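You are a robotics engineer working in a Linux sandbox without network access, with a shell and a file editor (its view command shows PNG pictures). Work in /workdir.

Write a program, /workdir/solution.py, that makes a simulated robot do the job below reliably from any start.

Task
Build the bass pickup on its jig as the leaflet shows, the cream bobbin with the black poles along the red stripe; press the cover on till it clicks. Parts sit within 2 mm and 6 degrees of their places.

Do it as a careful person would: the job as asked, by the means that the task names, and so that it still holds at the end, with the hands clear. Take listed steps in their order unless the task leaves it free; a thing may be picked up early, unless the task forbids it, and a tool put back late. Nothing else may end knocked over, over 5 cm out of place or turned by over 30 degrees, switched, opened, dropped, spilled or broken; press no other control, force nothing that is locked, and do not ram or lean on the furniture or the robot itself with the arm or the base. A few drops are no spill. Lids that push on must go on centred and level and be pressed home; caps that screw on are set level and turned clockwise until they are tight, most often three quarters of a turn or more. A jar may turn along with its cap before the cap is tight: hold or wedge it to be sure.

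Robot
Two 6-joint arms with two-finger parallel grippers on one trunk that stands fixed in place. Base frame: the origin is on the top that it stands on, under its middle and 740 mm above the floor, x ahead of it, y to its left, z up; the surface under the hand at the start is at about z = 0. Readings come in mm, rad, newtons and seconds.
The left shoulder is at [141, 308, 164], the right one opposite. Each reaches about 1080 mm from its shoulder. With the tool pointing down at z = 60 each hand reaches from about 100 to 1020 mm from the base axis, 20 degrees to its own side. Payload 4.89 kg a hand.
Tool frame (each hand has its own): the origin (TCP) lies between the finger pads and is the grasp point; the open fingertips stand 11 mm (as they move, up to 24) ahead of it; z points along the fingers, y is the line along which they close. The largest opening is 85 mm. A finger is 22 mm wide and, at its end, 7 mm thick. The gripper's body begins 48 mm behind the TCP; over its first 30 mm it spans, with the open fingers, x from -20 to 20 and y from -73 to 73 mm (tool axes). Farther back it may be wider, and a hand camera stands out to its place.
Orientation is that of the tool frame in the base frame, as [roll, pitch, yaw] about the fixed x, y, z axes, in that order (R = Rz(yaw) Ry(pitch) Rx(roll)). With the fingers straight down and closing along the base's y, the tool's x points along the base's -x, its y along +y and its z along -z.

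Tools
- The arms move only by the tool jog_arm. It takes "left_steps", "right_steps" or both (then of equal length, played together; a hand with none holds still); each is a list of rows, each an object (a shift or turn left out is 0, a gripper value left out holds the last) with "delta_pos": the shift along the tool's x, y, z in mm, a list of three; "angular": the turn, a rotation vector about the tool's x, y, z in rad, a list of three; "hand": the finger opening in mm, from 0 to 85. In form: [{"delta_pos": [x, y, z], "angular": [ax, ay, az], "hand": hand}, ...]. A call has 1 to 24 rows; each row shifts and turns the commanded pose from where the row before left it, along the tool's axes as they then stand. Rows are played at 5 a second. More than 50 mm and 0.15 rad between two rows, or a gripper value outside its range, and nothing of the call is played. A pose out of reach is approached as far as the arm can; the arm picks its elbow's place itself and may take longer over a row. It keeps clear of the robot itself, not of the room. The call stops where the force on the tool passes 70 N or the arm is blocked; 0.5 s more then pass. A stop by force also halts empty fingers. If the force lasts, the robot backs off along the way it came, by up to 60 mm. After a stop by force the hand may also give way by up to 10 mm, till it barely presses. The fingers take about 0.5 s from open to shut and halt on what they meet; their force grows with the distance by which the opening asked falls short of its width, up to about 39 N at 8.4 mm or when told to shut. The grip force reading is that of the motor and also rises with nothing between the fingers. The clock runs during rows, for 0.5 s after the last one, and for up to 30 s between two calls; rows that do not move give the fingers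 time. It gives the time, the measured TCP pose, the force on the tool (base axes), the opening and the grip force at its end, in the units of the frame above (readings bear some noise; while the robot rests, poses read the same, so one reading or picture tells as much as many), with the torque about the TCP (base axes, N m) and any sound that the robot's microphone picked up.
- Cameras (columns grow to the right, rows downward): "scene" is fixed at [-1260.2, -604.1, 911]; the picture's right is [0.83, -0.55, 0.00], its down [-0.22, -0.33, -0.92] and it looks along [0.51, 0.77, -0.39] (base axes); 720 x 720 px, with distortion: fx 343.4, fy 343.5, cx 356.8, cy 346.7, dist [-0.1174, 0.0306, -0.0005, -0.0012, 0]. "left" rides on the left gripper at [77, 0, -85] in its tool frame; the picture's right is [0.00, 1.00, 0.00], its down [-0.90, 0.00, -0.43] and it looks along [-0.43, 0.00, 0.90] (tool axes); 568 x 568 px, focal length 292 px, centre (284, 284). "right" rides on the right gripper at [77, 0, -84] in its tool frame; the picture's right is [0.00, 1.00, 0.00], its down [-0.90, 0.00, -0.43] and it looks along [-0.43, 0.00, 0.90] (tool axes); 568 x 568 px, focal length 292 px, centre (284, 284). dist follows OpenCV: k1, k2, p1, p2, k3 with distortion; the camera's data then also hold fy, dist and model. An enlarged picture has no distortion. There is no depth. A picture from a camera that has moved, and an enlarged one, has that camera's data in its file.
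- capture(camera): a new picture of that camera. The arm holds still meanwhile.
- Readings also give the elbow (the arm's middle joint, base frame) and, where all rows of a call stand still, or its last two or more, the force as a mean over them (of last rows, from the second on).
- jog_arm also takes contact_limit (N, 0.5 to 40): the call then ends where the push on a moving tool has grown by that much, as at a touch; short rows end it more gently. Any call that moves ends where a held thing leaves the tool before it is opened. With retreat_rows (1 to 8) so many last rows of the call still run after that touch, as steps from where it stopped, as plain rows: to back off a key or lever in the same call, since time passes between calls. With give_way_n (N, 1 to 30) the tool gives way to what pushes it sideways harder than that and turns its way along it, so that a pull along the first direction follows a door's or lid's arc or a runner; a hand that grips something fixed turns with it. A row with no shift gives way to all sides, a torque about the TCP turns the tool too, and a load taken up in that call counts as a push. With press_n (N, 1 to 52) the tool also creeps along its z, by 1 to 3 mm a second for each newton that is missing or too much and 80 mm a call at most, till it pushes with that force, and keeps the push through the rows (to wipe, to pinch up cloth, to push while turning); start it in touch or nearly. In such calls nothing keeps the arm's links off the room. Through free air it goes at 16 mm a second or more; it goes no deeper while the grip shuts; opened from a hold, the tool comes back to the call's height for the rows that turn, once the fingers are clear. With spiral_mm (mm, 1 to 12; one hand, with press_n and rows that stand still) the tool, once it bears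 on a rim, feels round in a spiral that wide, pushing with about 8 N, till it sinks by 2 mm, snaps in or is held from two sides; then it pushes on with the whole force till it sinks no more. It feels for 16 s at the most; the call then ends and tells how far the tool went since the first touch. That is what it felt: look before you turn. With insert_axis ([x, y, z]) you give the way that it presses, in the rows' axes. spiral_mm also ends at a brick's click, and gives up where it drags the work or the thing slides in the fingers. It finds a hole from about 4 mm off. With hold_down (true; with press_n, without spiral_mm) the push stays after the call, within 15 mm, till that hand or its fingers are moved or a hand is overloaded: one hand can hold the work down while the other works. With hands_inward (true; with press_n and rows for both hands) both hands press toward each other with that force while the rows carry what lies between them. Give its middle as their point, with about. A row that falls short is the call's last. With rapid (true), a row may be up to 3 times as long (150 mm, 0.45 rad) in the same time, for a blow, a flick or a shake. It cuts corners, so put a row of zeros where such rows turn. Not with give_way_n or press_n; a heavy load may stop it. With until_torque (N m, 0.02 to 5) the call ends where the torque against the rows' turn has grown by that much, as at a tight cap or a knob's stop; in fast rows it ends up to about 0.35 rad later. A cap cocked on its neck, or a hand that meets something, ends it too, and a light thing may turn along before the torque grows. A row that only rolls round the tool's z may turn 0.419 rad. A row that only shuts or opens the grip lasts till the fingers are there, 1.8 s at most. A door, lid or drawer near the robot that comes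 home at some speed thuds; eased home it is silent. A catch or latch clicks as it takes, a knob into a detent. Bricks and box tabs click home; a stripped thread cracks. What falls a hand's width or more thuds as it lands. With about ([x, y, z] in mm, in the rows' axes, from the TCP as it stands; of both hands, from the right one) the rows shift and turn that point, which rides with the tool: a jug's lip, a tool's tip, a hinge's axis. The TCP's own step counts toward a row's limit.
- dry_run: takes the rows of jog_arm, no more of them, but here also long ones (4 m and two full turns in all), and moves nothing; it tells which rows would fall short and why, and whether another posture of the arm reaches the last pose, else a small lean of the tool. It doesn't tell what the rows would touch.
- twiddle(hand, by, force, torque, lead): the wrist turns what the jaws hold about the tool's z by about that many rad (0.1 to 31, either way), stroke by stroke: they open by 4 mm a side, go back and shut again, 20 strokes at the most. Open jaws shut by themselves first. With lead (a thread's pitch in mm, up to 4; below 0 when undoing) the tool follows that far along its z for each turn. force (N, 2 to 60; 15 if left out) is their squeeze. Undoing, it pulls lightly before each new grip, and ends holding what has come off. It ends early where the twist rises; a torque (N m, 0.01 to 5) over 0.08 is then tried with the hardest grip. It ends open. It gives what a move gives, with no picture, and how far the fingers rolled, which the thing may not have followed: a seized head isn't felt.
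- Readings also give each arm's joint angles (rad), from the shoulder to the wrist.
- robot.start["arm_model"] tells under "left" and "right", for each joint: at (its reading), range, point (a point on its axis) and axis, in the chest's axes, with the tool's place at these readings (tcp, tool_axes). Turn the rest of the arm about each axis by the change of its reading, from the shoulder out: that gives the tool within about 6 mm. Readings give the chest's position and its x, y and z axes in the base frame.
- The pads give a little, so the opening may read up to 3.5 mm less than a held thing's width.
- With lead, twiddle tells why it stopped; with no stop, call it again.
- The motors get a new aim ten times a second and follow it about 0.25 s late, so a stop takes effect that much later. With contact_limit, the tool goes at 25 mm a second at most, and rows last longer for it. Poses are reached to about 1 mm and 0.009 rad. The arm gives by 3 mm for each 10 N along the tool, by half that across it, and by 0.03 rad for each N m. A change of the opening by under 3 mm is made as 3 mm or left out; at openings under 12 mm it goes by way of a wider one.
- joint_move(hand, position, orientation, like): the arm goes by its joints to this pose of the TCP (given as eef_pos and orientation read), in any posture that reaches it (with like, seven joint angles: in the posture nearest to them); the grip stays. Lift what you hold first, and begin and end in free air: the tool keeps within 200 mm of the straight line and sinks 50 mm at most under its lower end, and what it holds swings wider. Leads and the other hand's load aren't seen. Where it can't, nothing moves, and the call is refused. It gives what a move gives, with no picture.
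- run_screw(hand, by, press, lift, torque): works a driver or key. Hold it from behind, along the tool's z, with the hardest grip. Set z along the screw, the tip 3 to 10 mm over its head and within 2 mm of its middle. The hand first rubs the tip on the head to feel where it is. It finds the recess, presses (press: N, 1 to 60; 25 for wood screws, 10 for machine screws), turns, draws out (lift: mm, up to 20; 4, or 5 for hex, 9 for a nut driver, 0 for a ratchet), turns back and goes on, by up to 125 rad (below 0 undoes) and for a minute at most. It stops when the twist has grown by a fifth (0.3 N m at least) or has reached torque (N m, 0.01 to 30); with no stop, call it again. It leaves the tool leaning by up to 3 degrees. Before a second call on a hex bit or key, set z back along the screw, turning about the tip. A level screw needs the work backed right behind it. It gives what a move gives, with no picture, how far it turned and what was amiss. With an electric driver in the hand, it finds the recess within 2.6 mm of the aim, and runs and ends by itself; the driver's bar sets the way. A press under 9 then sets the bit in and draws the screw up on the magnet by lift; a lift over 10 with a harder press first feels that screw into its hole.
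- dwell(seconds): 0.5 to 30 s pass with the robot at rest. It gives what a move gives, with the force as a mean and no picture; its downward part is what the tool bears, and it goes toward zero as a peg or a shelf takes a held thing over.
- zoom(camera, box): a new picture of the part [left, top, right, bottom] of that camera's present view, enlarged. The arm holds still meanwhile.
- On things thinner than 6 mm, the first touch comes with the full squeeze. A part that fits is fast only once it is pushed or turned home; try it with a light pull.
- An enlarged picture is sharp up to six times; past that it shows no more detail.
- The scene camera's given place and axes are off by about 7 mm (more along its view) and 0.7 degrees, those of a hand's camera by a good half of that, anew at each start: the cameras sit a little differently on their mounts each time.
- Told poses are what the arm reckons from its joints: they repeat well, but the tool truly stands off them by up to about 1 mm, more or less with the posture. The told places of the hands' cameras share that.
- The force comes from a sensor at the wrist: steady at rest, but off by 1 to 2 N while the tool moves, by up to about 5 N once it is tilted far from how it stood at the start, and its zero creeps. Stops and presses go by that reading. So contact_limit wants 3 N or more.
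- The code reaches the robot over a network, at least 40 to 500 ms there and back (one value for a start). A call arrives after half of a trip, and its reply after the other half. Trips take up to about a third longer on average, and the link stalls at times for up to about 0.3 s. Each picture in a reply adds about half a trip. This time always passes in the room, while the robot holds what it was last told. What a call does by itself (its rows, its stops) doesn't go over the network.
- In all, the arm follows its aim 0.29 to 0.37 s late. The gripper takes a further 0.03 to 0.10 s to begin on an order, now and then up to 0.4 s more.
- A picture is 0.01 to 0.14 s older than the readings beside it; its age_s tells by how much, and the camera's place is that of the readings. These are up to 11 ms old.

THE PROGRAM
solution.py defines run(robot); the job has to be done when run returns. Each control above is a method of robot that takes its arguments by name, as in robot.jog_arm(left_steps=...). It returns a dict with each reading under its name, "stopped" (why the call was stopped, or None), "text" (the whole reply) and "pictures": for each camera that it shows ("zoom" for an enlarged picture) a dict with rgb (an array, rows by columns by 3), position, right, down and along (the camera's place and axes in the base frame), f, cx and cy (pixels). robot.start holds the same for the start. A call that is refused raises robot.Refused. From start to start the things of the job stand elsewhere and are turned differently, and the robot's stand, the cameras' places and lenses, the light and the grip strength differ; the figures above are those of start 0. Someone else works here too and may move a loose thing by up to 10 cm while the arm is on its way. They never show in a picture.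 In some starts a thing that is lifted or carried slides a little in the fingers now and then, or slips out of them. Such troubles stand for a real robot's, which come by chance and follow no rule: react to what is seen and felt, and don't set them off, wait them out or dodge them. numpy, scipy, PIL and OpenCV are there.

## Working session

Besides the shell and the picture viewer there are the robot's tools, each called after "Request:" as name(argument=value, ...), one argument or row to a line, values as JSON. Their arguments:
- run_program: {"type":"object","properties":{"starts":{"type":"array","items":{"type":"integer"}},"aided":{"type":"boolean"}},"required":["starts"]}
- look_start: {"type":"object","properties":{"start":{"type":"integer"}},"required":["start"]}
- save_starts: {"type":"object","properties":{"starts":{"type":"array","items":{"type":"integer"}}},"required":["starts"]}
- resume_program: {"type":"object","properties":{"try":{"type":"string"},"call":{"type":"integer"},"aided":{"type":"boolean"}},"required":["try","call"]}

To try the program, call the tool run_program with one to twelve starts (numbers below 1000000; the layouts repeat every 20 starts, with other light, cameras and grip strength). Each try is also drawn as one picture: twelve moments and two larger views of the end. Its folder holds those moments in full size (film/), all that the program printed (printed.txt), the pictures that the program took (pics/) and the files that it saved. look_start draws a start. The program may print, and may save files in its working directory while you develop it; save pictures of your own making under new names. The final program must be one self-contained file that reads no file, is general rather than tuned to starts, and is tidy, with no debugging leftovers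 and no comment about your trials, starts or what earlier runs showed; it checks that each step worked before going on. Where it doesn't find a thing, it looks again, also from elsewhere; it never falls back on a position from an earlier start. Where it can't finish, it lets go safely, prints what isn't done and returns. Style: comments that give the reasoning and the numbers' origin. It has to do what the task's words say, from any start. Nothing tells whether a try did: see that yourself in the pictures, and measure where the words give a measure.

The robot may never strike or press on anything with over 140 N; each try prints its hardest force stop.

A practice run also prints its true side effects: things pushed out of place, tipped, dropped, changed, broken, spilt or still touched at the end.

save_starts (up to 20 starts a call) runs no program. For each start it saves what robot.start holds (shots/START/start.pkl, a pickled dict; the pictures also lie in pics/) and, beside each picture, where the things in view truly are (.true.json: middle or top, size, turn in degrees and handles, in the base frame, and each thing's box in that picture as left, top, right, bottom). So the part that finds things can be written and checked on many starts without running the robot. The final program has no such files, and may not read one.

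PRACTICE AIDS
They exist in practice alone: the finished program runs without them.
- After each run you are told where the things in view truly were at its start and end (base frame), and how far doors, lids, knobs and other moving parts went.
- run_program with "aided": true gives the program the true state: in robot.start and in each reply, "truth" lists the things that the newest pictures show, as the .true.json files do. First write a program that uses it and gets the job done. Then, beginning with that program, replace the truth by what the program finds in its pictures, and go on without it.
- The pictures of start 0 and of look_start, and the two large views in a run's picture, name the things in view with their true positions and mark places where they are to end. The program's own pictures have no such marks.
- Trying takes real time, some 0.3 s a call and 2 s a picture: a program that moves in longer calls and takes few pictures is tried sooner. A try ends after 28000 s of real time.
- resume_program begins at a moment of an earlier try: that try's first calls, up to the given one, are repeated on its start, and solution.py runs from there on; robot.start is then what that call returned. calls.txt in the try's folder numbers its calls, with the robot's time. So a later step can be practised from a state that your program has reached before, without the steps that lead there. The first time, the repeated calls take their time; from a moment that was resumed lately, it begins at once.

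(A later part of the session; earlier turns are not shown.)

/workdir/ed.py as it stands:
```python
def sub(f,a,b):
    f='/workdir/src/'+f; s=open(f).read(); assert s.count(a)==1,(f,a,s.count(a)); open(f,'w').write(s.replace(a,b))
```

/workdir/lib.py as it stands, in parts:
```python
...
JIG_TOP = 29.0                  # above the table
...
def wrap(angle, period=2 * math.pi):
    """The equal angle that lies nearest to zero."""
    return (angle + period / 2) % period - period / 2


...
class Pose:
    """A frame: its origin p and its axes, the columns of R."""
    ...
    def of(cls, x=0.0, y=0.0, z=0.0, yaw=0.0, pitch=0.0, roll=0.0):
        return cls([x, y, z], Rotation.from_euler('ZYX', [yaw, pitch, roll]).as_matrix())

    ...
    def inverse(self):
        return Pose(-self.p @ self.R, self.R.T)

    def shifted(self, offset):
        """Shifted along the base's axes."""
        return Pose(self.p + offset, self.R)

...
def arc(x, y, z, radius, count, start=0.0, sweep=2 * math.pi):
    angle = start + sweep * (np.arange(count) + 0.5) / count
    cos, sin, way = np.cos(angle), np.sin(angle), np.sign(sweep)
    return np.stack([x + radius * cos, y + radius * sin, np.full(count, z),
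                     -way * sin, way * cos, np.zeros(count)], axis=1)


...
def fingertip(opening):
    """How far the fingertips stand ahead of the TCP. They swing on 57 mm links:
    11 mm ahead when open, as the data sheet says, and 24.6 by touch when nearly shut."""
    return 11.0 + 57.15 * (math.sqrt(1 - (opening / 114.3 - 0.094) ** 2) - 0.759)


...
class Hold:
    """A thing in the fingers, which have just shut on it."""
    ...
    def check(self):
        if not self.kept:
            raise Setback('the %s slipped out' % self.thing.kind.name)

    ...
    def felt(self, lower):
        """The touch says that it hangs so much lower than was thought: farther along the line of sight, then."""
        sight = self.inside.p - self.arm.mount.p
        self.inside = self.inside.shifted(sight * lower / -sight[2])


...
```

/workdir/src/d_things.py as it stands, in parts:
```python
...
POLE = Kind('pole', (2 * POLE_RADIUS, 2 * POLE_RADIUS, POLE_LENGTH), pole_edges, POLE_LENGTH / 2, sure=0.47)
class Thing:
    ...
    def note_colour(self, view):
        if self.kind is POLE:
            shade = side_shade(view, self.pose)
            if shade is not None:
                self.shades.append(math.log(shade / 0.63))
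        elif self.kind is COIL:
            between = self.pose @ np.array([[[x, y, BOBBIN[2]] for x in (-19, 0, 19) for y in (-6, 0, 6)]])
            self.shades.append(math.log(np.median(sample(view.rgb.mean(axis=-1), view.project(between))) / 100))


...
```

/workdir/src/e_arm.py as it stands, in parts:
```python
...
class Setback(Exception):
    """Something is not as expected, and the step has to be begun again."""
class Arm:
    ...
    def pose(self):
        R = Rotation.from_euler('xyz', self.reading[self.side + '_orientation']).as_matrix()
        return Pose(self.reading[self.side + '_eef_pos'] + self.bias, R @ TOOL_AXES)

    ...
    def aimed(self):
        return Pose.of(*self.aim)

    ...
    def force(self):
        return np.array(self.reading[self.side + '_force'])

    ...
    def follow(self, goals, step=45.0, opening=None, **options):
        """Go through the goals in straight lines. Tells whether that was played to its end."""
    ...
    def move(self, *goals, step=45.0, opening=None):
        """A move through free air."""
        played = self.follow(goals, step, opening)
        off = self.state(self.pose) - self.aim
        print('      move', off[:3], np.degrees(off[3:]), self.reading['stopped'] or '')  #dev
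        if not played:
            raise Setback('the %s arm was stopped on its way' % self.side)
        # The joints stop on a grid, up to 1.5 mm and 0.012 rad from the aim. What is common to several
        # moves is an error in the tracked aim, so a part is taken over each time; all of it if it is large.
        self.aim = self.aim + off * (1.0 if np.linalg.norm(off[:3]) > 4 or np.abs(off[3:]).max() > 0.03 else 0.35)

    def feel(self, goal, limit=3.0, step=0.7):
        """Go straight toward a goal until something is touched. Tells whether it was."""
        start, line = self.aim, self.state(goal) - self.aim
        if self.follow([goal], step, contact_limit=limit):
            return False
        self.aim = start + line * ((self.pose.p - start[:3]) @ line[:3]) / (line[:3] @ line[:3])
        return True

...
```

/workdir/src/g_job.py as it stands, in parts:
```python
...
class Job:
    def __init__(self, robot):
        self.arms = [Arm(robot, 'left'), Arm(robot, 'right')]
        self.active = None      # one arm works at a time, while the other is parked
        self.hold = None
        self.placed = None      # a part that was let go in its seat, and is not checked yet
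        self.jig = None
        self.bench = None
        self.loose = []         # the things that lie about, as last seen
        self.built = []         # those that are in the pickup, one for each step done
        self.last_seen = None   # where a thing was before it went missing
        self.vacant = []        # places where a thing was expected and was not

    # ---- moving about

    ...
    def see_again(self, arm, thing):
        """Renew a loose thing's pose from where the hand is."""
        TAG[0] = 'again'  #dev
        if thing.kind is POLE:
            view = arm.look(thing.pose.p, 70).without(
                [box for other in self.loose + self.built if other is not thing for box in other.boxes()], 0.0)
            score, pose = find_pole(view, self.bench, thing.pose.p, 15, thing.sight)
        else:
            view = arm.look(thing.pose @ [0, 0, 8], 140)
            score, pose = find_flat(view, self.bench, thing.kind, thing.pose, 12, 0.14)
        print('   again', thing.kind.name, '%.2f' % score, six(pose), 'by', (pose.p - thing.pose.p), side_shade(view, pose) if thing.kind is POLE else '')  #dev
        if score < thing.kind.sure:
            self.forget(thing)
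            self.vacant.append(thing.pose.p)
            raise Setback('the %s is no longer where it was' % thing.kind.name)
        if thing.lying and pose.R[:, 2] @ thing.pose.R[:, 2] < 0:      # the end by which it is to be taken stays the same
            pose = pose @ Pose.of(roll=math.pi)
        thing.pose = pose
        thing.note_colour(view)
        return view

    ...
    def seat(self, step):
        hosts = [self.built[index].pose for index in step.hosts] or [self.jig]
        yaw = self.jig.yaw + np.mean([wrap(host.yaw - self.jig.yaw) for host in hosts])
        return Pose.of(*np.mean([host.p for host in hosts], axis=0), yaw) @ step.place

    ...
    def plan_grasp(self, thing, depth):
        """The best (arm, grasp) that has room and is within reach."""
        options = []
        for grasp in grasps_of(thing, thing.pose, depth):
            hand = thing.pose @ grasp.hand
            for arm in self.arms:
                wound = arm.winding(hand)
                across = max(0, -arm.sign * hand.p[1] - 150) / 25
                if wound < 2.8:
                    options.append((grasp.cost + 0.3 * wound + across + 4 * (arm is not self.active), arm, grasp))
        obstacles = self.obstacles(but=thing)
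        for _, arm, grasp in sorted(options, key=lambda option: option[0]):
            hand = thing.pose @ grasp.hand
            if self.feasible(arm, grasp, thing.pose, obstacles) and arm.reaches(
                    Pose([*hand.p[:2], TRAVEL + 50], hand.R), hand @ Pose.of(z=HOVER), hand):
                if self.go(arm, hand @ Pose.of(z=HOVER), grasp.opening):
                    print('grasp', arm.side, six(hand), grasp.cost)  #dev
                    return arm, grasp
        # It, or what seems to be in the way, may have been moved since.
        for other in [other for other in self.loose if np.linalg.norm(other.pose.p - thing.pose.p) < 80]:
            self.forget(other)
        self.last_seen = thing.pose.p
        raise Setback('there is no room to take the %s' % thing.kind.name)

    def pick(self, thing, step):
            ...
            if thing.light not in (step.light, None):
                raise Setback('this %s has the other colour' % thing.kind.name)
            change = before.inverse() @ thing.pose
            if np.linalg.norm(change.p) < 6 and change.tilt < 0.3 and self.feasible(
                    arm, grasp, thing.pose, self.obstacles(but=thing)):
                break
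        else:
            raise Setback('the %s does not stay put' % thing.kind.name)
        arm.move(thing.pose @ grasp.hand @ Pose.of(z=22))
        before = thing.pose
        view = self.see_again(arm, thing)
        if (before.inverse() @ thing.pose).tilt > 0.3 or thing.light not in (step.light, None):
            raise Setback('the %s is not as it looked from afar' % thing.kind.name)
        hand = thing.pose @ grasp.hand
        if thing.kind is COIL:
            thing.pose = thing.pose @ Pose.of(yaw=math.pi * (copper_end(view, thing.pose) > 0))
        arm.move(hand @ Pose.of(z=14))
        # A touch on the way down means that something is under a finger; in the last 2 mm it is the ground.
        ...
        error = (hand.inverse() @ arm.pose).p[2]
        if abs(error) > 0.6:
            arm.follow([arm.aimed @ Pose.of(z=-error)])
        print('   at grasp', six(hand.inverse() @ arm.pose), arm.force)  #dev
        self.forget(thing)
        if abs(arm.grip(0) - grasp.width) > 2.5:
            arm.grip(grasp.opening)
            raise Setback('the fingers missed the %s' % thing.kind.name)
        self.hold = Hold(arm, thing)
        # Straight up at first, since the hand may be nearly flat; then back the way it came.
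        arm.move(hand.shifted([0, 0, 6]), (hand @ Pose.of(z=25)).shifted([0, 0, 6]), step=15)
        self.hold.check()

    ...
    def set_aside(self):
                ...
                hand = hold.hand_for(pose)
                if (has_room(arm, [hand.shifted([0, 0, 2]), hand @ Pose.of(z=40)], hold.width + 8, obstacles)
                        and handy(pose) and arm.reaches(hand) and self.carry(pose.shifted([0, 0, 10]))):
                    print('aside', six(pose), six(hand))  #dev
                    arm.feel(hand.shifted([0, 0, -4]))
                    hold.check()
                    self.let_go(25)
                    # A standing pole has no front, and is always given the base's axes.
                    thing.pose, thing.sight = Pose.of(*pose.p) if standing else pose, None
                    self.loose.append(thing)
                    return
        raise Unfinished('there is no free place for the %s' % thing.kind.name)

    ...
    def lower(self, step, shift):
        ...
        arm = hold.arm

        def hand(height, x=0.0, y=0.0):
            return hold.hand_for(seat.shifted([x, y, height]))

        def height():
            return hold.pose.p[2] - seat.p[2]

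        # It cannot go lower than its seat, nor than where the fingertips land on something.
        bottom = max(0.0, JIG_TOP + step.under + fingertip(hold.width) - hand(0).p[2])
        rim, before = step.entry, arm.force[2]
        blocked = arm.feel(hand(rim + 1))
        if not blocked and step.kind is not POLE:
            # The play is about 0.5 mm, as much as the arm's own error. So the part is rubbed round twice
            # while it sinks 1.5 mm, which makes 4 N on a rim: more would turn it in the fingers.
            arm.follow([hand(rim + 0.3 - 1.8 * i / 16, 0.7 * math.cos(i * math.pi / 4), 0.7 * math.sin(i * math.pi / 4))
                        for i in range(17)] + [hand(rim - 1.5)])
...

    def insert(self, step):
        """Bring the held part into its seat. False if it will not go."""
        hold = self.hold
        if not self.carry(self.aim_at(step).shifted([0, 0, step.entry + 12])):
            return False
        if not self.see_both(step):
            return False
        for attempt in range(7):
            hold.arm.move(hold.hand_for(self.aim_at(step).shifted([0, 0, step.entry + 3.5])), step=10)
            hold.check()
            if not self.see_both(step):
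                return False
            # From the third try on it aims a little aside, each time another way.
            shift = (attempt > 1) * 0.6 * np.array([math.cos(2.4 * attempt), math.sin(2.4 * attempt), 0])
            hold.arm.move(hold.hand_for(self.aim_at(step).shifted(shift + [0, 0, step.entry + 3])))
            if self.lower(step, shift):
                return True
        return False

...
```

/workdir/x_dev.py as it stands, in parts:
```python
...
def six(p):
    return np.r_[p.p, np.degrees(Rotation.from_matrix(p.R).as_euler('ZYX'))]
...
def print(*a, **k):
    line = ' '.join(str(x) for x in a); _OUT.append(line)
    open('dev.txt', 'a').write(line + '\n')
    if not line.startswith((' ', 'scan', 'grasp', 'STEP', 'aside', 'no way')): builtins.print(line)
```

View /workdir/m1.png

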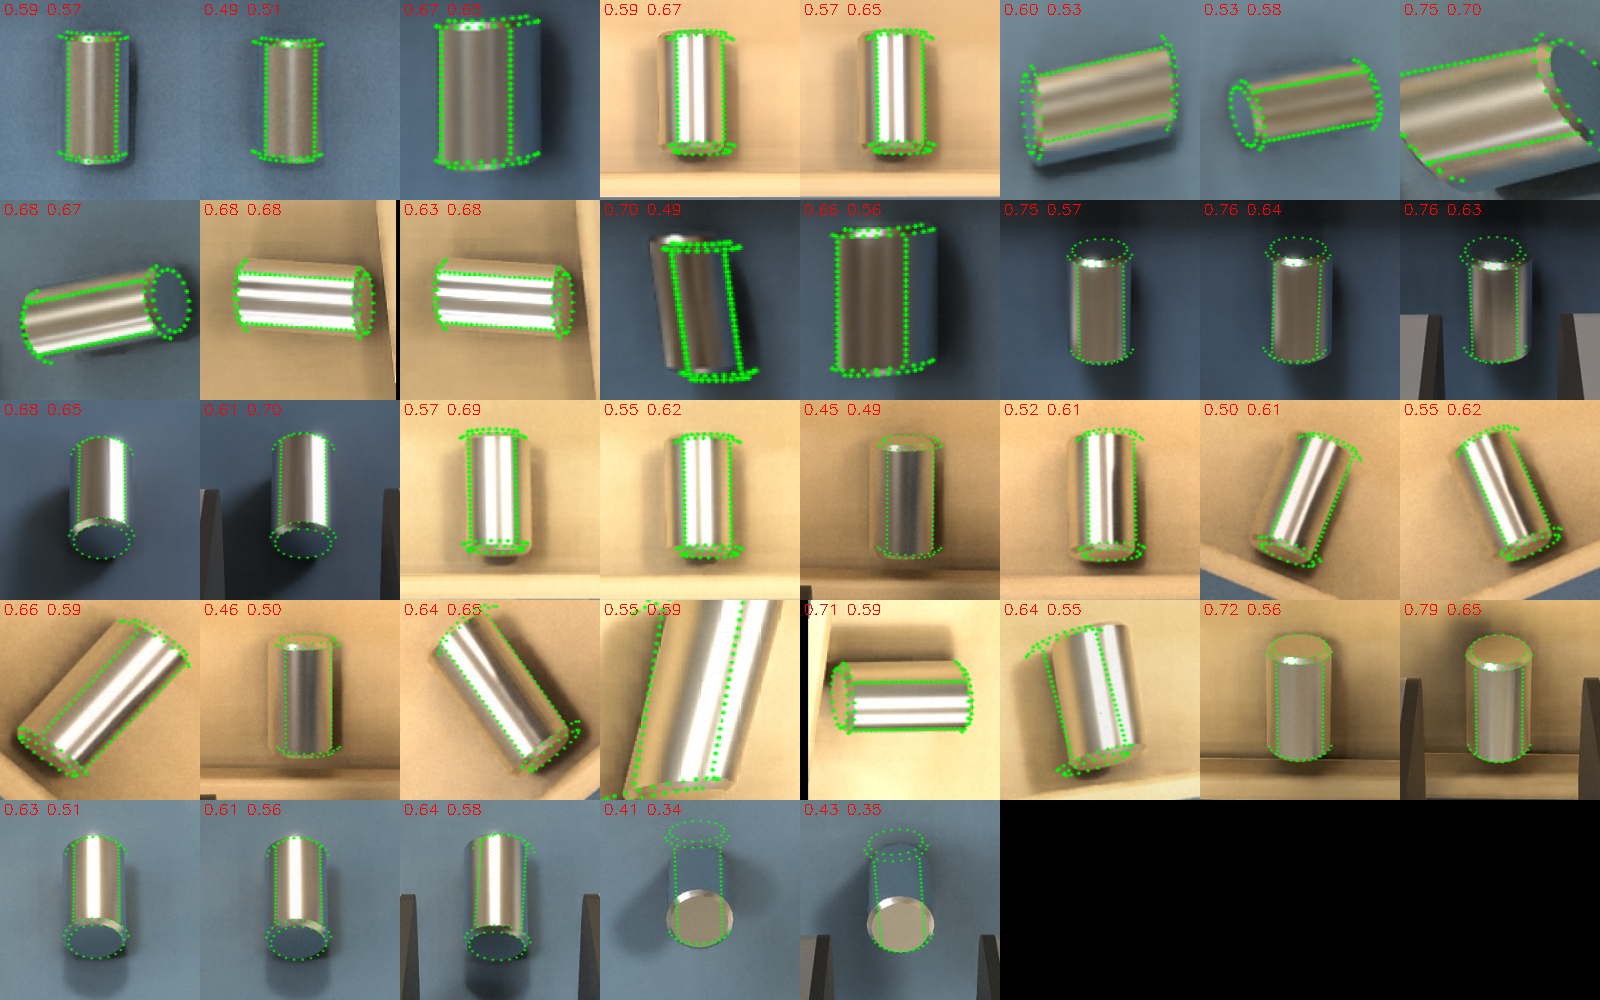

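```bash
cd /workdir && python3 - <<'E'
from ed import sub
sub('d_things.py','''            if shade is not None:
                self.shades.append(math.log(shade / 0.63))
''','''            # On a lying pole, glare and the mirrored hand can go either way; it tells for sure once it stands.
            if shade is not None and not (self.lying and 0.35 < shade < 0.7):
                self.shades.append(math.log(shade / 0.63))
''')
sub('g_job.py','''                    thing.pose, thing.sight = Pose.of(*pose.p) if standing else pose, None
''','''                    thing.pose, thing.sight = Pose.of(*pose.p) if standing else pose, None
                    del thing.shades[:-1]
''')
sub('g_job.py','''        if score < thing.kind.sure:
''','''        if score < thing.kind.sure - 0.07:      # less will do where it is expected, and in the hand's shadow
''')
s=open('src/g_job.py').read()
a=s.index("        # It cannot go lower than its seat"); b=s.index("    def insert(self")
s=s[:a]+'''        def rub(top, radius):
            """The play is about 0.5 mm, as much as the arm's own error. So the part is rubbed round twice
            while it sinks 1.5 mm, which makes 4 N on a rim: more would turn it in the fingers."""
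            arm.follow([hand(top + 0.3 - 1.8 * i / 16, *point[:2])
                        for i, point in enumerate(arc(0, 0, 0, radius, 17, sweep=4.25 * math.pi))] + [hand(top - 1.5)])
            print('   rubbed', six(seat.inverse() @ hold.pose)[:3], arm.force)  #dev

        def push():
            """A chamfer stops it only for a moment, so it is pushed again as long as that gains something."""
            last = rim + 0.2
            while arm.feel(hand(bottom - 1.2), limit=4) and bottom + 1.2 < height() < last - 0.4:
                last = height()
                print('   stop', six(seat.inverse() @ hold.pose)[:3], arm.force)  #dev

        # It cannot go lower than its seat, nor than where the fingertips land on something.
        bottom = max(0.0, JIG_TOP + step.under + fingertip(hold.width) - hand(0).p[2])
        rim, before = step.entry, arm.force[2]
        if arm.feel(hand(rim + 1)):
            if step.kind is POLE and height() > rim + 0.8:
                hold.felt(height() - rim)
        elif step.kind is POLE:
            push()
            if height() > rim - 2.5:
                rub(height(), 0.5)
                push()
        else:
            rub(rim, 0.7)
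            if arm.force[2] - before < 2.5 or height() < rim - 1:
                push()
        hold.check()
        inside = height() < rim - 1.5
        print('   lowered', six(seat.inverse() @ hold.pose)[:3], arm.force, 'bottom %.1f' % bottom, 'in' if inside else 'BLOCKED')  #dev
        if not inside:
            arm.move(arm.aimed.shifted([0, 0, 5]), step=3)
        return inside

'''+s[b:]
open('src/g_job.py','w').write(s)
sub('g_job.py','''        if arm.feel(hand(rim + 1)):
            if step.kind is POLE and height() > rim + 0.8:
                hold.felt(height() - rim)
        elif''','''        if arm.feel(hand(rim + 1)):
            if step.kind is POLE:
                hold.felt(height() - rim)
                arm.move(arm.aimed.shifted([0, 0, 5]), step=3)
                return False
        elif''')
sub('g_job.py','''                across = max(0, -arm.sign * hand.p[1] - 150) / 25
                if wound < 2.8:
                    options.append((grasp.cost + 0.3 * wound + across + 4 * (arm is not self.active), arm, grasp))
''','''                across = max(0, -arm.sign * hand.p[1] - 120) / 20
                failed = sum(arm is other and np.linalg.norm(hand.p - old.p) < 15 and abs(wrap(hand.yaw - old.yaw)) < 0.6
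                             for other, old in self.failed)
                if wound < 2.8:
                    options.append((grasp.cost + 0.3 * wound + across + 4 * (arm is not self.active) + 10 * failed, arm, grasp))
''')
sub('g_job.py','''        arm.move(thing.pose @ grasp.hand @ Pose.of(z=22))
''','''        self.failed.append((arm, thing.pose @ grasp.hand))      # until the fingers have it
        arm.move(thing.pose @ grasp.hand @ Pose.of(z=22))
''')
sub('g_job.py','''        self.hold = Hold(arm, thing)
''','''        self.failed.pop()
        self.hold = Hold(arm, thing)
''')
sub('g_job.py','''        self.vacant = []        # places where a thing was expected and was not
''','''        self.vacant = []        # places where a thing was expected and was not
        self.failed = []        # (arm, pose) of the grasps that came to nothing
''')
sub('e_arm.py','''            raise Setback('the %s arm was stopped on its way' % self.side)''','''            raise Setback(self.reading['stopped'])''')
E
sed -n '/def lower/,/def insert/p' src/g_job.py
```

```text
    def lower(self, step, shift):
        """One try to bring the held part past its rim. Tells whether it is in."""
        hold, seat = self.hold, self.aim_at(step).shifted(shift)
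        arm = hold.arm

        def hand(height, x=0.0, y=0.0):
            return hold.hand_for(seat.shifted([x, y, height]))

        def height():
            return hold.pose.p[2] - seat.p[2]

        def rub(top, radius):
            """The play is about 0.5 mm, as much as the arm's own error. So the part is rubbed round twice
            while it sinks 1.5 mm, which makes 4 N on a rim: more would turn it in the fingers."""
            arm.follow([hand(top + 0.3 - 1.8 * i / 16, *point[:2])
                        for i, point in enumerate(arc(0, 0, 0, radius, 17, sweep=4.25 * math.pi))] + [hand(top - 1.5)])
            print('   rubbed', six(seat.inverse() @ hold.pose)[:3], arm.force)  #dev

        def push():
            """A chamfer stops it only for a moment, so it is pushed again as long as that gains something."""
            last = rim + 0.2
            while arm.feel(hand(bottom - 1.2), limit=4) and bottom + 1.2 < height() < last - 0.4:
                last = height()
                print('   stop', six(seat.inverse() @ hold.pose)[:3], arm.force)  #dev

        # It cannot go lower than its seat, nor than where the fingertips land on something.
        bottom = max(0.0, JIG_TOP + step.under + fingertip(hold.width) - hand(0).p[2])
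        rim, before = step.entry, arm.force[2]
        if arm.feel(hand(rim + 1)):
            if step.kind is POLE:
                hold.felt(height() - rim)
                arm.move(arm.aimed.shifted([0, 0, 5]), step=3)
                return False
        elif step.kind is POLE:
            push()
            if height() > rim - 2.5:
                rub(height(), 0.5)
                push()
        else:
            rub(rim, 0.7)
            if arm.force[2] - before < 2.5 or height() < rim - 1:
                push()
        hold.check()
        inside = height() < rim - 1.5
        print('   lowered', six(seat.inverse() @ hold.pose)[:3], arm.force, 'bottom %.1f' % bottom, 'in' if inside else 'BLOCKED')  #dev
        if not inside:
            arm.move(arm.aimed.shifted([0, 0, 5]), step=3)
        return inside

    def insert(self, step):
```

```bash
cd /workdir && ls && cat build.sh && wc -l src/*.py && cat src/g_job.py
```

```text
__pycache__
base.py
build.sh
cal.pkl
cand.pkl
cand2.pkl
col.pkl
crops.pkl
data.py
dev.py
ed.py
jig.pkl
lib.py
m1.png
m2.png
m3.png
mont.py
pics
poles.txt
runs
shots
show.sh
solution.py
src
start0
summ.py
t1.py
t10.py
t11.py
t12.py
t13.py
t14.py
t15.py
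t16.py
t17.py
t18.py
t19.py
t2.py
t20.py
t21.py
t3.py
t4.py
t5.py
t6.py
t7.py
t8.py
t9.py
trouble.sh
vis.py
x_dev.py
x_e1.py
x_e2.py
x_e3.py
x_e4.py
x_e5.py
x_reach.py
x_surv.py
#!/bin/bash
# usage: build.sh [experiment file]
cd /workdir; cat src/[a-w]_*.py > lib.py; if [ -n "$1" ]; then cat lib.py "$@" > solution.py; else cp lib.py solution.py; fi; python3 -m py_compile solution.py
   46 src/a_head.py
  185 src/b_geometry.py
  190 src/c_vision.py
   46 src/d_bench.py
  207 src/d_finding.py
   83 src/d_things.py
  168 src/e_arm.py
   95 src/f_grasps.py
   64 src/f_hold.py
  632 src/g_job.py
 1716 total


# --------------------------------------------------------------------- job

HIGH = 390.0        # a hand at this height clears the leaflet (265) and all else on the table
TRAVEL = 120.0      # and at this one, everything on the board
HOVER = 60.0        # from this far back the hand looks at what it is going to take


class Job:
    def __init__(self, robot):
        self.arms = [Arm(robot, 'left'), Arm(robot, 'right')]
        self.active = None      # one arm works at a time, while the other is parked
        self.hold = None
        self.placed = None      # a part that was let go in its seat, and is not checked yet
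        self.jig = None
        self.bench = None
        self.loose = []         # the things that lie about, as last seen
        self.built = []         # those that are in the pickup, one for each step done
        self.last_seen = None   # where a thing was before it went missing
        self.vacant = []        # places where a thing was expected and was not
        self.failed = []        # (arm, pose) of the grasps that came to nothing

    # ---- moving about

    def park(self, arm):
        """Up and out to its own side, where it is out of the other arm's way."""
        place = np.array([430.0, arm.sign * 500.0, HIGH])
        here = arm.aim
        way = [Pose.of(*here[:2], HIGH, here[3]), Pose.of(*place, arm.heading(place))]
        if self.bench and arm is self.active:
            way = self.route(arm, Pose.of(300, arm.sign * 100, 260), arm.opening) or way[:1]
            way.append(Pose.of(*place, arm.heading(place)))
        arm.move(*way)

    def use(self, arm):
        if self.active is not arm:
            if self.active is not None:
                self.park(self.active)
            self.active = arm
            arm.move(Pose.of(300, arm.sign * 100, HIGH))
        return arm

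    def obstacles(self, but=None):
        things = [thing for thing in self.loose + self.built if thing is not but]
        return ([self.bench.table, self.bench.board] + self.bench.fixtures
                + [box for thing in things for box in thing.boxes()]
                + [box for arm in self.arms for box in arm.boxes()])

    def route(self, arm, goal, opening, height=TRAVEL):
        """Goals that lead up, across at this height and down, clear of everything and within
        reach, or None. The hand turns at the first of four places that has room for it."""
        up, over = (Pose([*pose.p[:2], max(pose.p[2], height)], pose.R) for pose in (arm.aimed, goal))
        hub = np.array([max(self.jig.p[0], 280), self.jig.p[1], max(up.p[2], over.p[2])])
        obstacles = self.obstacles()
        for way in ([], [Pose(up.p, over.R)], [Pose(over.p, up.R)], [Pose(hub, up.R), Pose(hub, over.R)]):
            goals = [up, *way, over, goal]
            hands = [Pose.of(*state) for state in arm.path(goals, step=30, turn=0.3)[1][1:]]
            if has_room(arm, hands, opening, obstacles) and arm.reaches(*goals):
                return goals
        return None

    def go(self, arm, goal, opening):
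        """Take an empty hand to a pose. False if there is no way."""
        way = self.route(self.use(arm), goal, opening)
        if way:
            arm.move(*way, opening=opening)
        return bool(way)

    def carry(self, pose):
        """Take the held thing to a pose, just over all that stands about. False if there is no way."""
        hold = self.hold
        tallest = max([JIG_TOP + PIN_HEIGHT] + [box.top for thing in self.built + self.loose for box in thing.boxes()])
        way = self.route(hold.arm, hold.hand_for(pose), hold.width, tallest + 12 + max(hold.reach, 28))
        if way:
            hold.arm.move(*way, step=30)
            hold.check()
        return bool(way)

    # ---- setting up

    def set_up(self):
        for arm in self.arms:
            self.park(arm)
        for arm in self.arms:
            for _ in range(3):
                with contextlib.suppress(Setback):
                    if self.spot_jig(self.use(arm)) and self.calibrate(arm):
                        break
            else:
                raise Unfinished('the %s camera could not be calibrated on the jig' % arm.side)
            with contextlib.suppress(Setback):
                self.search([(arm, station) for station in self.survey(arm)])
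        with contextlib.suppress(Setback):
            self.search(self.stations())

    def spot_jig(self, arm):
        """Find the jig from high up, wherever it is."""
        for x, y in ((300, arm.sign * 100), (380, 0), (300, -arm.sign * 150), (300, arm.sign * 250)):
            arm.move(Pose([*arm.aim[:2], HIGH], arm.aimed.R), Pose.of(x, y, HIGH))
            pose = find_jig(arm.look())
            if pose:
                self.move_jig(pose)
                return True
        return False

    def move_jig(self, pose):
        pose = Pose.of(*pose.p[:2], JIG_TOP, pose.yaw)
        for thing in self.built:
            thing.pose = pose @ self.jig.inverse() @ thing.pose
        self.jig = pose
        if self.bench:
            self.bench.put_jig(pose)

    def calibrate(self, arm):
        """Learn how the camera sits on the hand, and how high the fingertips really are."""
        # Places over the jig (x, y, z, yaw). Turning about the stripe shows the camera's
        # offset, the two heights its slant, and the steps along the stripe its roll.
        stations = ((70, -10, 130, math.pi / 2), (-70, -10, 130, math.pi / 2), (0, -15, 70, 0),
                    (0, -5, 70, math.pi / 2), (0, -15, 70, math.pi))
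        views, hands = [], []
        for station in stations:
            arm.move(self.jig @ Pose.of(*station))
            views.append(arm.look(self.jig @ [0, STRIPE_Y, 0], 165))
            hands.append(arm.pose)
        found = calibrate(views)
        if found is None:
            return False
        arm.correction = found[0]
        self.move_jig(found[1])
        self.bench = self.bench or Bench(self.jig)
        # Touch the jig's top with the fingertips.
        over = self.jig @ Pose.of(z=fingertip(12) + 4, yaw=math.pi)
        arm.move(over, opening=12)
        touched = arm.feel(over.shifted([0, 0, -8]))
        lift = JIG_TOP + fingertip(12) - arm.pose.p[2]
        arm.move(Pose.of(*arm.aim[:2], TRAVEL, arm.aim[3]))
        if not touched:
            return False
        # camera = hand + mount turned with the hand + a fixed shift
        system = np.vstack([np.hstack([hand.R, np.eye(3)[:, :2]]) for hand in hands])
        gaps = np.concatenate([view.told.p - hand.p for view, hand in zip(views, hands)])
        arm.bias = np.append(np.linalg.lstsq(system, gaps, rcond=None)[0][3:], lift)
        arm.aim[:3] += arm.bias
        mounts = [hand.shifted(arm.bias).inverse() @ view.told for view, hand in zip(views, hands)]
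        arm.mount = Pose(np.mean([mount.p for mount in mounts], axis=0),
                         Rotation.from_matrix([mount.R for mount in mounts]).mean().as_matrix())
        arm.jig = self.jig  #dev
        return True

    # ---- knowing where things are

    def lacks(self, kind):
        """Whether fewer loose things of a kind are known than are still needed, colour by colour."""
        needed = [step.light for step in STEPS[len(self.built):] if step.kind is kind]
        known = [thing.light for thing in self.loose if thing.kind is kind]
        short = sum(max(0, needed.count(light) - known.count(light)) for light in set(needed))
        return short > (known.count(None) if kind is POLE else 0)

    def is_new(self, place):
        return all(box.distance(place) > 3 for thing in self.loose + self.built for box in thing.boxes())

    def scan_flat(self, arm, wide, kind):
        # The pickup stays in sight, as the part may have been left or dropped on it.
        known = [thing for thing in self.loose if thing.kind is not POLE] + [part for part in self.built if part.kind is kind]
        known = [box for thing in known for box in thing.boxes()]
        for score, pose in flat_candidates(wide.without(known + [self.bench.leaflet]), kind):
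            if score > 0.35 and self.lacks(kind):
                view = arm.look(pose.p, 150)
                share, pose = find_flat(view, self.bench, kind, pose, 8, 0.07)
                print('  ', kind.name, '%.2f %.2f' % (score, share), six(pose))  #dev
                if share > kind.sure and self.is_new(pose @ [0, 0, kind.top]):
                    self.loose.append(Thing(kind, pose, view))

    def scan_poles(self, arm):
        hidden = self.bench.clutter + [box for thing in self.loose + self.built + self.arms for box in thing.boxes()]
        candidates, tried = [], []
        for side in (0.29, 0.71):   # the half of the picture that the fingers leave free, in two pieces
            candidates += pole_candidates(arm.zoom(side, 0.29, 0.58).without(hidden, 2.0), self.bench)
        for score, place in sorted(candidates, key=lambda found: -found[0])[:16]:
            if self.lacks(POLE) and all(np.linalg.norm(place - old) > 15 for old in tried):
                tried.append(place)
                view = arm.look(place, 60).without(hidden)
                sure, pose = find_pole(view, self.bench, place, 8)
                print('   pole %.2f %.2f' % (score, sure), six(pose), side_shade(view, pose))  #dev
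                # Where a closer look has once found nothing, it takes more to be believed.
                doubt = 0.15 * any(np.linalg.norm((pose.p - old)[:2]) < 12 for old in self.vacant)
                if sure > POLE.sure + doubt and self.is_new(pose.p):
                    self.loose.append(Thing(POLE, pose, view))

    def survey(self, arm):
        """Places from which an arm sees the whole board, its own side of it, and the ground by the mast."""
        x, y = self.jig.p[:2]
        return [Pose.of(x + 60, y, HIGH), Pose.of(x + 60, y + arm.sign * 150, 260),
                Pose.of(215, arm.sign * 180, 260, pitch=0.44)]

    def stations(self):
        """(arm, place) to look from: around where a thing was last, then closely all over the table."""
        def looking_at(x, y, yaw):
            arm = self.active if self.active.sign * y > -200 else self.arms[int(y < 0)]
            # Near the mast the hand keeps back and leans, so that the camera looks in.
            if x < 200:
                return arm, Pose.of(230, y, 190, yaw / 4, 0.44)
            return arm, Pose.of(x, y, 190, yaw) @ Pose.of(x=30)

        if self.last_seen is not None:
            for yaw in (0, math.pi / 2, -math.pi / 2):
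                yield looking_at(*self.last_seen[:2], yaw)
        for arm in sorted(self.arms, key=lambda arm: arm is not self.active):
            for y in (0, 160, 320) if arm is self.active else (160, 320):
                for x in np.arange(self.jig.p[0] + 100, 60, -140):
                    yield looking_at(x, arm.sign * y, -arm.sign * 0.6)
            for station in self.survey(arm):
                yield arm, station

    def search(self, stations):
        """Look from one place after another, as long as something is lacking."""
        for arm, station in stations:
            kinds = [kind for kind in (LID, BASEPLATE, COIL, POLE) if self.lacks(kind)]
            if not kinds:
                break
            if not self.go(arm, station, 0):
                print('no way to', arm.side, six(station))  #dev
                continue
            print('scan', arm.side, six(station), [kind.name for kind in kinds])  #dev
            TAG[0] = 'scan'  #dev
            wide = arm.look() if kinds != [POLE] else None
            for kind in kinds:
                if kind is not POLE:
                    self.scan_flat(arm, wide, kind)
                elif station.p[2] < HIGH:   # from up there a pole is too small
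                    self.scan_poles(arm)

    def forget(self, thing):
        self.last_seen = thing.pose.p
        self.loose.remove(thing)

    def see_again(self, arm, thing):
        """Renew a loose thing's pose from where the hand is."""
        TAG[0] = 'again'  #dev
        if thing.kind is POLE:
            view = arm.look(thing.pose.p, 70).without(
                [box for other in self.loose + self.built if other is not thing for box in other.boxes()], 0.0)
            score, pose = find_pole(view, self.bench, thing.pose.p, 15, thing.sight)
        else:
            view = arm.look(thing.pose @ [0, 0, 8], 140)
            score, pose = find_flat(view, self.bench, thing.kind, thing.pose, 12, 0.14)
        print('   again', thing.kind.name, '%.2f' % score, six(pose), 'by', (pose.p - thing.pose.p), side_shade(view, pose) if thing.kind is POLE else '')  #dev
        if score < thing.kind.sure - 0.07:      # less will do where it is expected, and in the hand's shadow
            self.forget(thing)
            self.vacant.append(thing.pose.p)
            raise Setback('the %s is no longer where it was' % thing.kind.name)
        if thing.lying and pose.R[:, 2] @ thing.pose.R[:, 2] < 0:      # the end by which it is to be taken stays the same
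            pose = pose @ Pose.of(roll=math.pi)
        thing.pose = pose
        thing.note_colour(view)
        return view

    def see_jig(self, view):
        """Follow the jig, and with it all that is built. False if it is not near its last place."""
        view = in_red(view.without([box for thing in self.built for box in thing.boxes()], 0.5))
        pose = refine([view], STRIPE_EDGES, self.jig, LEVEL, reach=3.0)
        seen = support(view, STRIPE_EDGES, pose, least=0.1) > 0.6
        print('   jig', six(pose)[[0, 1, 3]], '%.2f' % support(view, STRIPE_EDGES, pose, least=0.1))  #dev
        if seen:
            self.move_jig(pose)
        return seen

    def see_built(self, view, thing):
        """Renew the pose of a flat part of the pickup, if it shows. Gives the share of its edges that do."""
        later = self.built[self.built.index(thing) + 1:]
        view = view.without([box for other in later for box in other.boxes()], 0.5)
        pose = refine([view], thing.kind.edges, thing.pose, 0.3 * LEVEL, reach=1.0)
        share = support(view, thing.kind.edges, pose, least=0.2)
< truncated lines 348-397 >
...this %s has the other colour' % thing.kind.name)
            change = before.inverse() @ thing.pose
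            if np.linalg.norm(change.p) < 6 and change.tilt < 0.3 and self.feasible(
                    arm, grasp, thing.pose, self.obstacles(but=thing)):
                break
        else:
            raise Setback('the %s does not stay put' % thing.kind.name)
        self.failed.append((arm, thing.pose @ grasp.hand))      # until the fingers have it
        arm.move(thing.pose @ grasp.hand @ Pose.of(z=22))
        before = thing.pose
        view = self.see_again(arm, thing)
        if (before.inverse() @ thing.pose).tilt > 0.3 or thing.light not in (step.light, None):
            raise Setback('the %s is not as it looked from afar' % thing.kind.name)
        hand = thing.pose @ grasp.hand
        if thing.kind is COIL:
            thing.pose = thing.pose @ Pose.of(yaw=math.pi * (copper_end(view, thing.pose) > 0))
        arm.move(hand @ Pose.of(z=14))
        # A touch on the way down means that something is under a finger; in the last 2 mm it is the ground.
        if arm.feel(hand, limit=4, step=3) and (hand.inverse() @ arm.pose).p[2] > 2:
            self.forget(thing)
            raise Setback('something is in the way of the fingers')
        error = (hand.inverse() @ arm.pose).p[2]
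        if abs(error) > 0.6:
            arm.follow([arm.aimed @ Pose.of(z=-error)])
        print('   at grasp', six(hand.inverse() @ arm.pose), arm.force)  #dev
        self.forget(thing)
        if abs(arm.grip(0) - grasp.width) > 2.5:
            arm.grip(grasp.opening)
            raise Setback('the fingers missed the %s' % thing.kind.name)
        self.failed.pop()
        self.hold = Hold(arm, thing)
        # Straight up at first, since the hand may be nearly flat; then back the way it came.
        arm.move(hand.shifted([0, 0, 6]), (hand @ Pose.of(z=25)).shifted([0, 0, 6]), step=15)
        self.hold.check()

    def free_places(self, radius):
        """Places on level ground with nothing within the radius, the nearest to the jig and the hand first."""
        places = [self.bench.frame @ [x, y, 0] for x in range(-330, 331, 30) for y in range(-180, 151, 30)]
        obstacles = self.obstacles()[2:]
        for place in sorted(places, key=lambda at: np.linalg.norm(at - self.jig.p) + np.linalg.norm(at - self.active.pose.p)):
            place[2] = self.bench.ground(place)
            if (place[0] > 240 and min(box.distance(place + [0, 0, 5]) for box in obstacles) > radius
                    and abs(self.bench.board.distance(place * [1, 1, 0] - [0, 0, 20])) > min(radius, 19.9)):
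                yield place

    def set_aside(self):
        """Put the held thing down where there is room to take it in a better way: a pole on its foot
        if the hand can turn it so, or else lying where a steep grasp has room."""
        hold = self.hold
        arm, thing = hold.arm, hold.thing
        standing = thing.kind is POLE and hold.inside.tilt < 0.7
        attitude = Pose.of(z=POLE.top * standing)
        if thing.kind is POLE and not standing:
            x, y, _ = hold.inside.R[:, 2]
            attitude = Pose([0, 0, POLE_RADIUS], hold.inside.R if abs(y) > 0.7 else Pose.of(pitch=math.copysign(math.pi / 2, x)).R)
        obstacles = self.obstacles()

        def handy(pose):
            plain = [grasp for grasp in grasps_of(thing, pose, DEPTH) if grasp.cost == 0]
            plain.sort(key=lambda grasp: arm.winding(pose @ grasp.hand))
            return any(self.feasible(arm, grasp, pose, obstacles) and arm.reaches(pose @ grasp.hand) for grasp in plain[:2])

        for place in self.free_places(25 if thing.kind is POLE else 70):
            poses = [Pose.of(*place, yaw) @ attitude for yaw in TURNS]
            for pose in sorted(poses, key=lambda pose: abs(arm.state(hold.hand_for(pose))[3] - arm.aim[3])):
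                hand = hold.hand_for(pose)
                if (has_room(arm, [hand.shifted([0, 0, 2]), hand @ Pose.of(z=40)], hold.width + 8, obstacles)
                        and handy(pose) and arm.reaches(hand) and self.carry(pose.shifted([0, 0, 10]))):
                    print('aside', six(pose), six(hand))  #dev
                    arm.feel(hand.shifted([0, 0, -4]))
                    hold.check()
                    self.let_go(25)
                    # A standing pole has no front, and is always given the base's axes.
                    thing.pose, thing.sight = Pose.of(*pose.p) if standing else pose, None
                    del thing.shades[:-1]
                    self.loose.append(thing)
                    return
        raise Unfinished('there is no free place for the %s' % thing.kind.name)

    def let_go(self, rise):
        arm, width, self.hold = self.hold.arm, self.hold.width, None
        arm.grip(width + 8)
        arm.move(arm.aimed.shifted([0, 0, 2]) @ Pose.of(z=rise), step=15)

    # ---- putting in

    def see_both(self, step):
        """The held part and its seat, in one picture where possible, so that the camera's errors cancel."""
        hold = self.hold
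        arm, thing = hold.arm, hold.thing
        TAG[0] = 'held'  #dev
        view = whole = arm.look(self.jig @ [0, 0, 12], 165)
        if thing.kind is POLE:
            view = arm.look(hold.pose @ [0, 0, -POLE.top], 65)
        if not hold.see(view):
            return False
        held = thing.boxes(view.hand @ hold.inside)
        if not self.see_jig(whole.without(held)):
            if not (self.spot_jig(arm) and self.carry(hold.pose)):
                raise Unfinished('the jig is not in sight')
            return False
        for index in step.hosts:
            self.see_built(view.without(held), self.built[index])
        return True

    def aim_at(self, step):
        """The held part's pose on its seat. Of the two ways round, bobbins lie as in the leaflet, with
        the winding showing at the left end; the other parts go the way that winds the wrist less."""
        hold, seat = self.hold, self.seat(step)
        ways = [seat] if step.kind is COIL else [seat, seat @ Pose.of(yaw=math.pi)]
        return min(ways, key=lambda way: hold.arm.winding(hold.hand_for(way)))

    def lower(self, step, shift):
        """One try to bring the held part past its rim. Tells whether it is in."""
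        hold, seat = self.hold, self.aim_at(step).shifted(shift)
        arm = hold.arm

        def hand(height, x=0.0, y=0.0):
            return hold.hand_for(seat.shifted([x, y, height]))

        def height():
            return hold.pose.p[2] - seat.p[2]

        def rub(top, radius):
            """The play is about 0.5 mm, as much as the arm's own error. So the part is rubbed round twice
            while it sinks 1.5 mm, which makes 4 N on a rim: more would turn it in the fingers."""
            arm.follow([hand(top + 0.3 - 1.8 * i / 16, *point[:2])
                        for i, point in enumerate(arc(0, 0, 0, radius, 17, sweep=4.25 * math.pi))] + [hand(top - 1.5)])
            print('   rubbed', six(seat.inverse() @ hold.pose)[:3], arm.force)  #dev

        def push():
            """A chamfer stops it only for a moment, so it is pushed again as long as that gains something."""
            last = rim + 0.2
            while arm.feel(hand(bottom - 1.2), limit=4) and bottom + 1.2 < height() < last - 0.4:
                last = height()
                print('   stop', six(seat.inverse() @ hold.pose)[:3], arm.force)  #dev

        # It cannot go lower than its seat, nor than where the fingertips land on something.
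        bottom = max(0.0, JIG_TOP + step.under + fingertip(hold.width) - hand(0).p[2])
        rim, before = step.entry, arm.force[2]
        if arm.feel(hand(rim + 1)):
            if step.kind is POLE:
                hold.felt(height() - rim)
                arm.move(arm.aimed.shifted([0, 0, 5]), step=3)
                return False
        elif step.kind is POLE:
            push()
            if height() > rim - 2.5:
                rub(height(), 0.5)
                push()
        else:
            rub(rim, 0.7)
            if arm.force[2] - before < 2.5 or height() < rim - 1:
                push()
        hold.check()
        inside = height() < rim - 1.5
        print('   lowered', six(seat.inverse() @ hold.pose)[:3], arm.force, 'bottom %.1f' % bottom, 'in' if inside else 'BLOCKED')  #dev
        if not inside:
            arm.move(arm.aimed.shifted([0, 0, 5]), step=3)
        return inside

    def insert(self, step):
        """Bring the held part into its seat. False if it will not go."""
        hold = self.hold
        if not self.carry(self.aim_at(step).shifted([0, 0, step.entry + 12])):
            return False
        if not self.see_both(step):
            return False
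        for attempt in range(7):
            hold.arm.move(hold.hand_for(self.aim_at(step).shifted([0, 0, step.entry + 3.5])), step=10)
            hold.check()
            if not self.see_both(step):
                return False
            # From the third try on it aims a little aside, each time another way.
            shift = (attempt > 1) * 0.6 * np.array([math.cos(2.4 * attempt), math.sin(2.4 * attempt), 0])
            hold.arm.move(hold.hand_for(self.aim_at(step).shifted(shift + [0, 0, step.entry + 3])))
            if self.lower(step, shift):
                return True
        return False

    def press_home(self, arm, step):
        """Press the middle of a part that was let go. Gives how much its top then stands too high."""
        # Shut fingers fit between the poles; on the cover they bear on both its sides, outside of them.
        opening = 38 if step.kind is LID else 0
        seat = self.seat(step)
        yaw = seat.yaw + math.pi * round(wrap(arm.aim[3] - seat.yaw) / math.pi)
        home = Pose.of(*seat.p[:2], seat.p[2] + step.kind.top + fingertip(opening), yaw)
        arm.move(home.shifted([0, 0, step.entry + 5]), opening=opening)
        arm.feel(home.shifted([0, 0, -3]), step=1.5)

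        def proud():
            return arm.pose.p[2] - home.p[2]

        print('   touch %.1f' % proud())  #dev
        # The cover waits 2 mm up on its catches. What stands higher has an edge on a rim, and is rubbed off it.
        loose = 2.8 if step.kind is LID else 1.0
        for radius in (0.0,) if step.kind is POLE else (0.8, 1.4, 2.0):
            if proud() > loose:
                arm.press(5, [*arc(0, 0, 0, radius, 12)[:, :2], (0, 0)])
                print('   rub %.1f' % proud(), arm.force)  #dev
        for force in (36, 50) if step.kind is LID else ():      # push fits take up to 30 N
            if proud() < loose and not arm.sounds:
                arm.press(force)
                print('   press %.1f' % proud(), arm.force, arm.opening, arm.sounds)  #dev
        height = proud()
        # What both fingertips bear on counts as held, so the robot ends the move as they leave it.
        arm.follow([home.shifted([0, 0, 10])], step=5)
        arm.move(home.shifted([0, 0, 30]))
        return height

    def confirm(self, step):
        """Count the part that was let go as built, if it feels and looks so."""
        arm, thing = self.active, self.placed
        proud = self.press_home(arm, step)
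        thing.pose, self.placed = self.seat(step), None
        self.built.append(thing)
        TAG[0] = 'set'  #dev
        arm.grip(60)
        view = arm.look(self.jig @ [0, 0, 12], 165)
        self.see_jig(view)
        shown = [self.see_built(view, part) for part in (self.built[1:3] if step.kind is POLE else [thing])]
        print('   proud %.1f' % proud, shown, arm.sounds)  #dev
        if abs(proud) < 1.5 and (step.kind is POLE or shown[0] > 0.5) and (step.kind is not LID or arm.sounds):
            return
        self.built.pop()
        self.last_seen = thing.pose.p
        raise Setback('the %s is not in its seat' % step.name)

    # ---- the job

    def choose(self, step):
        for again in (False, True):
            if again:   # what is known may be out of date
                self.loose = [thing for thing in self.loose if thing.kind is not step.kind]
                self.search(self.stations())
            things = [thing for thing in self.loose if thing.kind is step.kind and thing.light in (step.light, None)]
            if things:
                return min(things, key=lambda thing: (thing.failures, thing.light is None,
                                                      np.linalg.norm(thing.pose.p - self.active.pose.p)))
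        raise Unfinished('no %s can be found' % step.name)

    def do(self, step):
        if self.placed:
            return self.confirm(step)
        thing = self.choose(step)
        thing.failures += 1
        for _ in range(5):
            self.pick(thing, step)
            self.active.sounds.clear()
            if self.hold.inside.tilt < 0.2 and self.insert(step):
                self.placed = thing
                self.let_go(step.entry + 5)
                return self.confirm(step)
            self.set_aside()
        raise Setback('the %s will not go in' % step.name)

    def recover(self, step):
        """Get the hand empty and away, and find what has gone missing."""
        arm = self.active
        if self.hold and self.hold.kept:
            arm.move(arm.aimed @ Pose.of(z=15))
            self.set_aside()
        elif self.hold:
            self.last_seen = self.hold.pose.p
            # What slipped out right over its seat may well have fallen into it.
            if np.linalg.norm((self.last_seen - self.seat(step).p)[:2]) < 4:
                self.placed = self.hold.thing
            self.hold = None
        if arm.aim[2] < 90:
            arm.move(arm.aimed @ Pose.of(z=40))
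        if not self.placed:
            self.search(self.stations())

    def build(self):
        self.set_up()
        setbacks = 0
        while len(self.built) < len(STEPS):
            step = STEPS[len(self.built)]
            print('STEP', len(self.built), step.name, self.active.reading['clock'])  #dev
            try:
                if setbacks:
                    self.recover(step)
                self.do(step)
                setbacks = 0
            except Setback as trouble:
                print('%s; trying again' % trouble)
                setbacks += 1
                if setbacks > 8:
                    raise Unfinished(trouble)

    def clear_away(self):
        """Put down what is still held, and take the hand away."""
        if self.hold and self.hold.kept:
            self.set_aside()
        if self.active:
            self.park(self.active)


def run(robot):
    robot = Spy(robot)  #dev
    job = Job(robot)
    for work in (job.build, job.clear_away):
        try:
            work()
        except (Unfinished, Setback, robot.Refused) as trouble:
            print('Stopped: %s' % trouble)
    info(job)  #dev
    left = [step.name for step in STEPS[len(job.built):]]
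    print('Not done: ' + ', '.join(left) if left else 'The pickup is built.')
```

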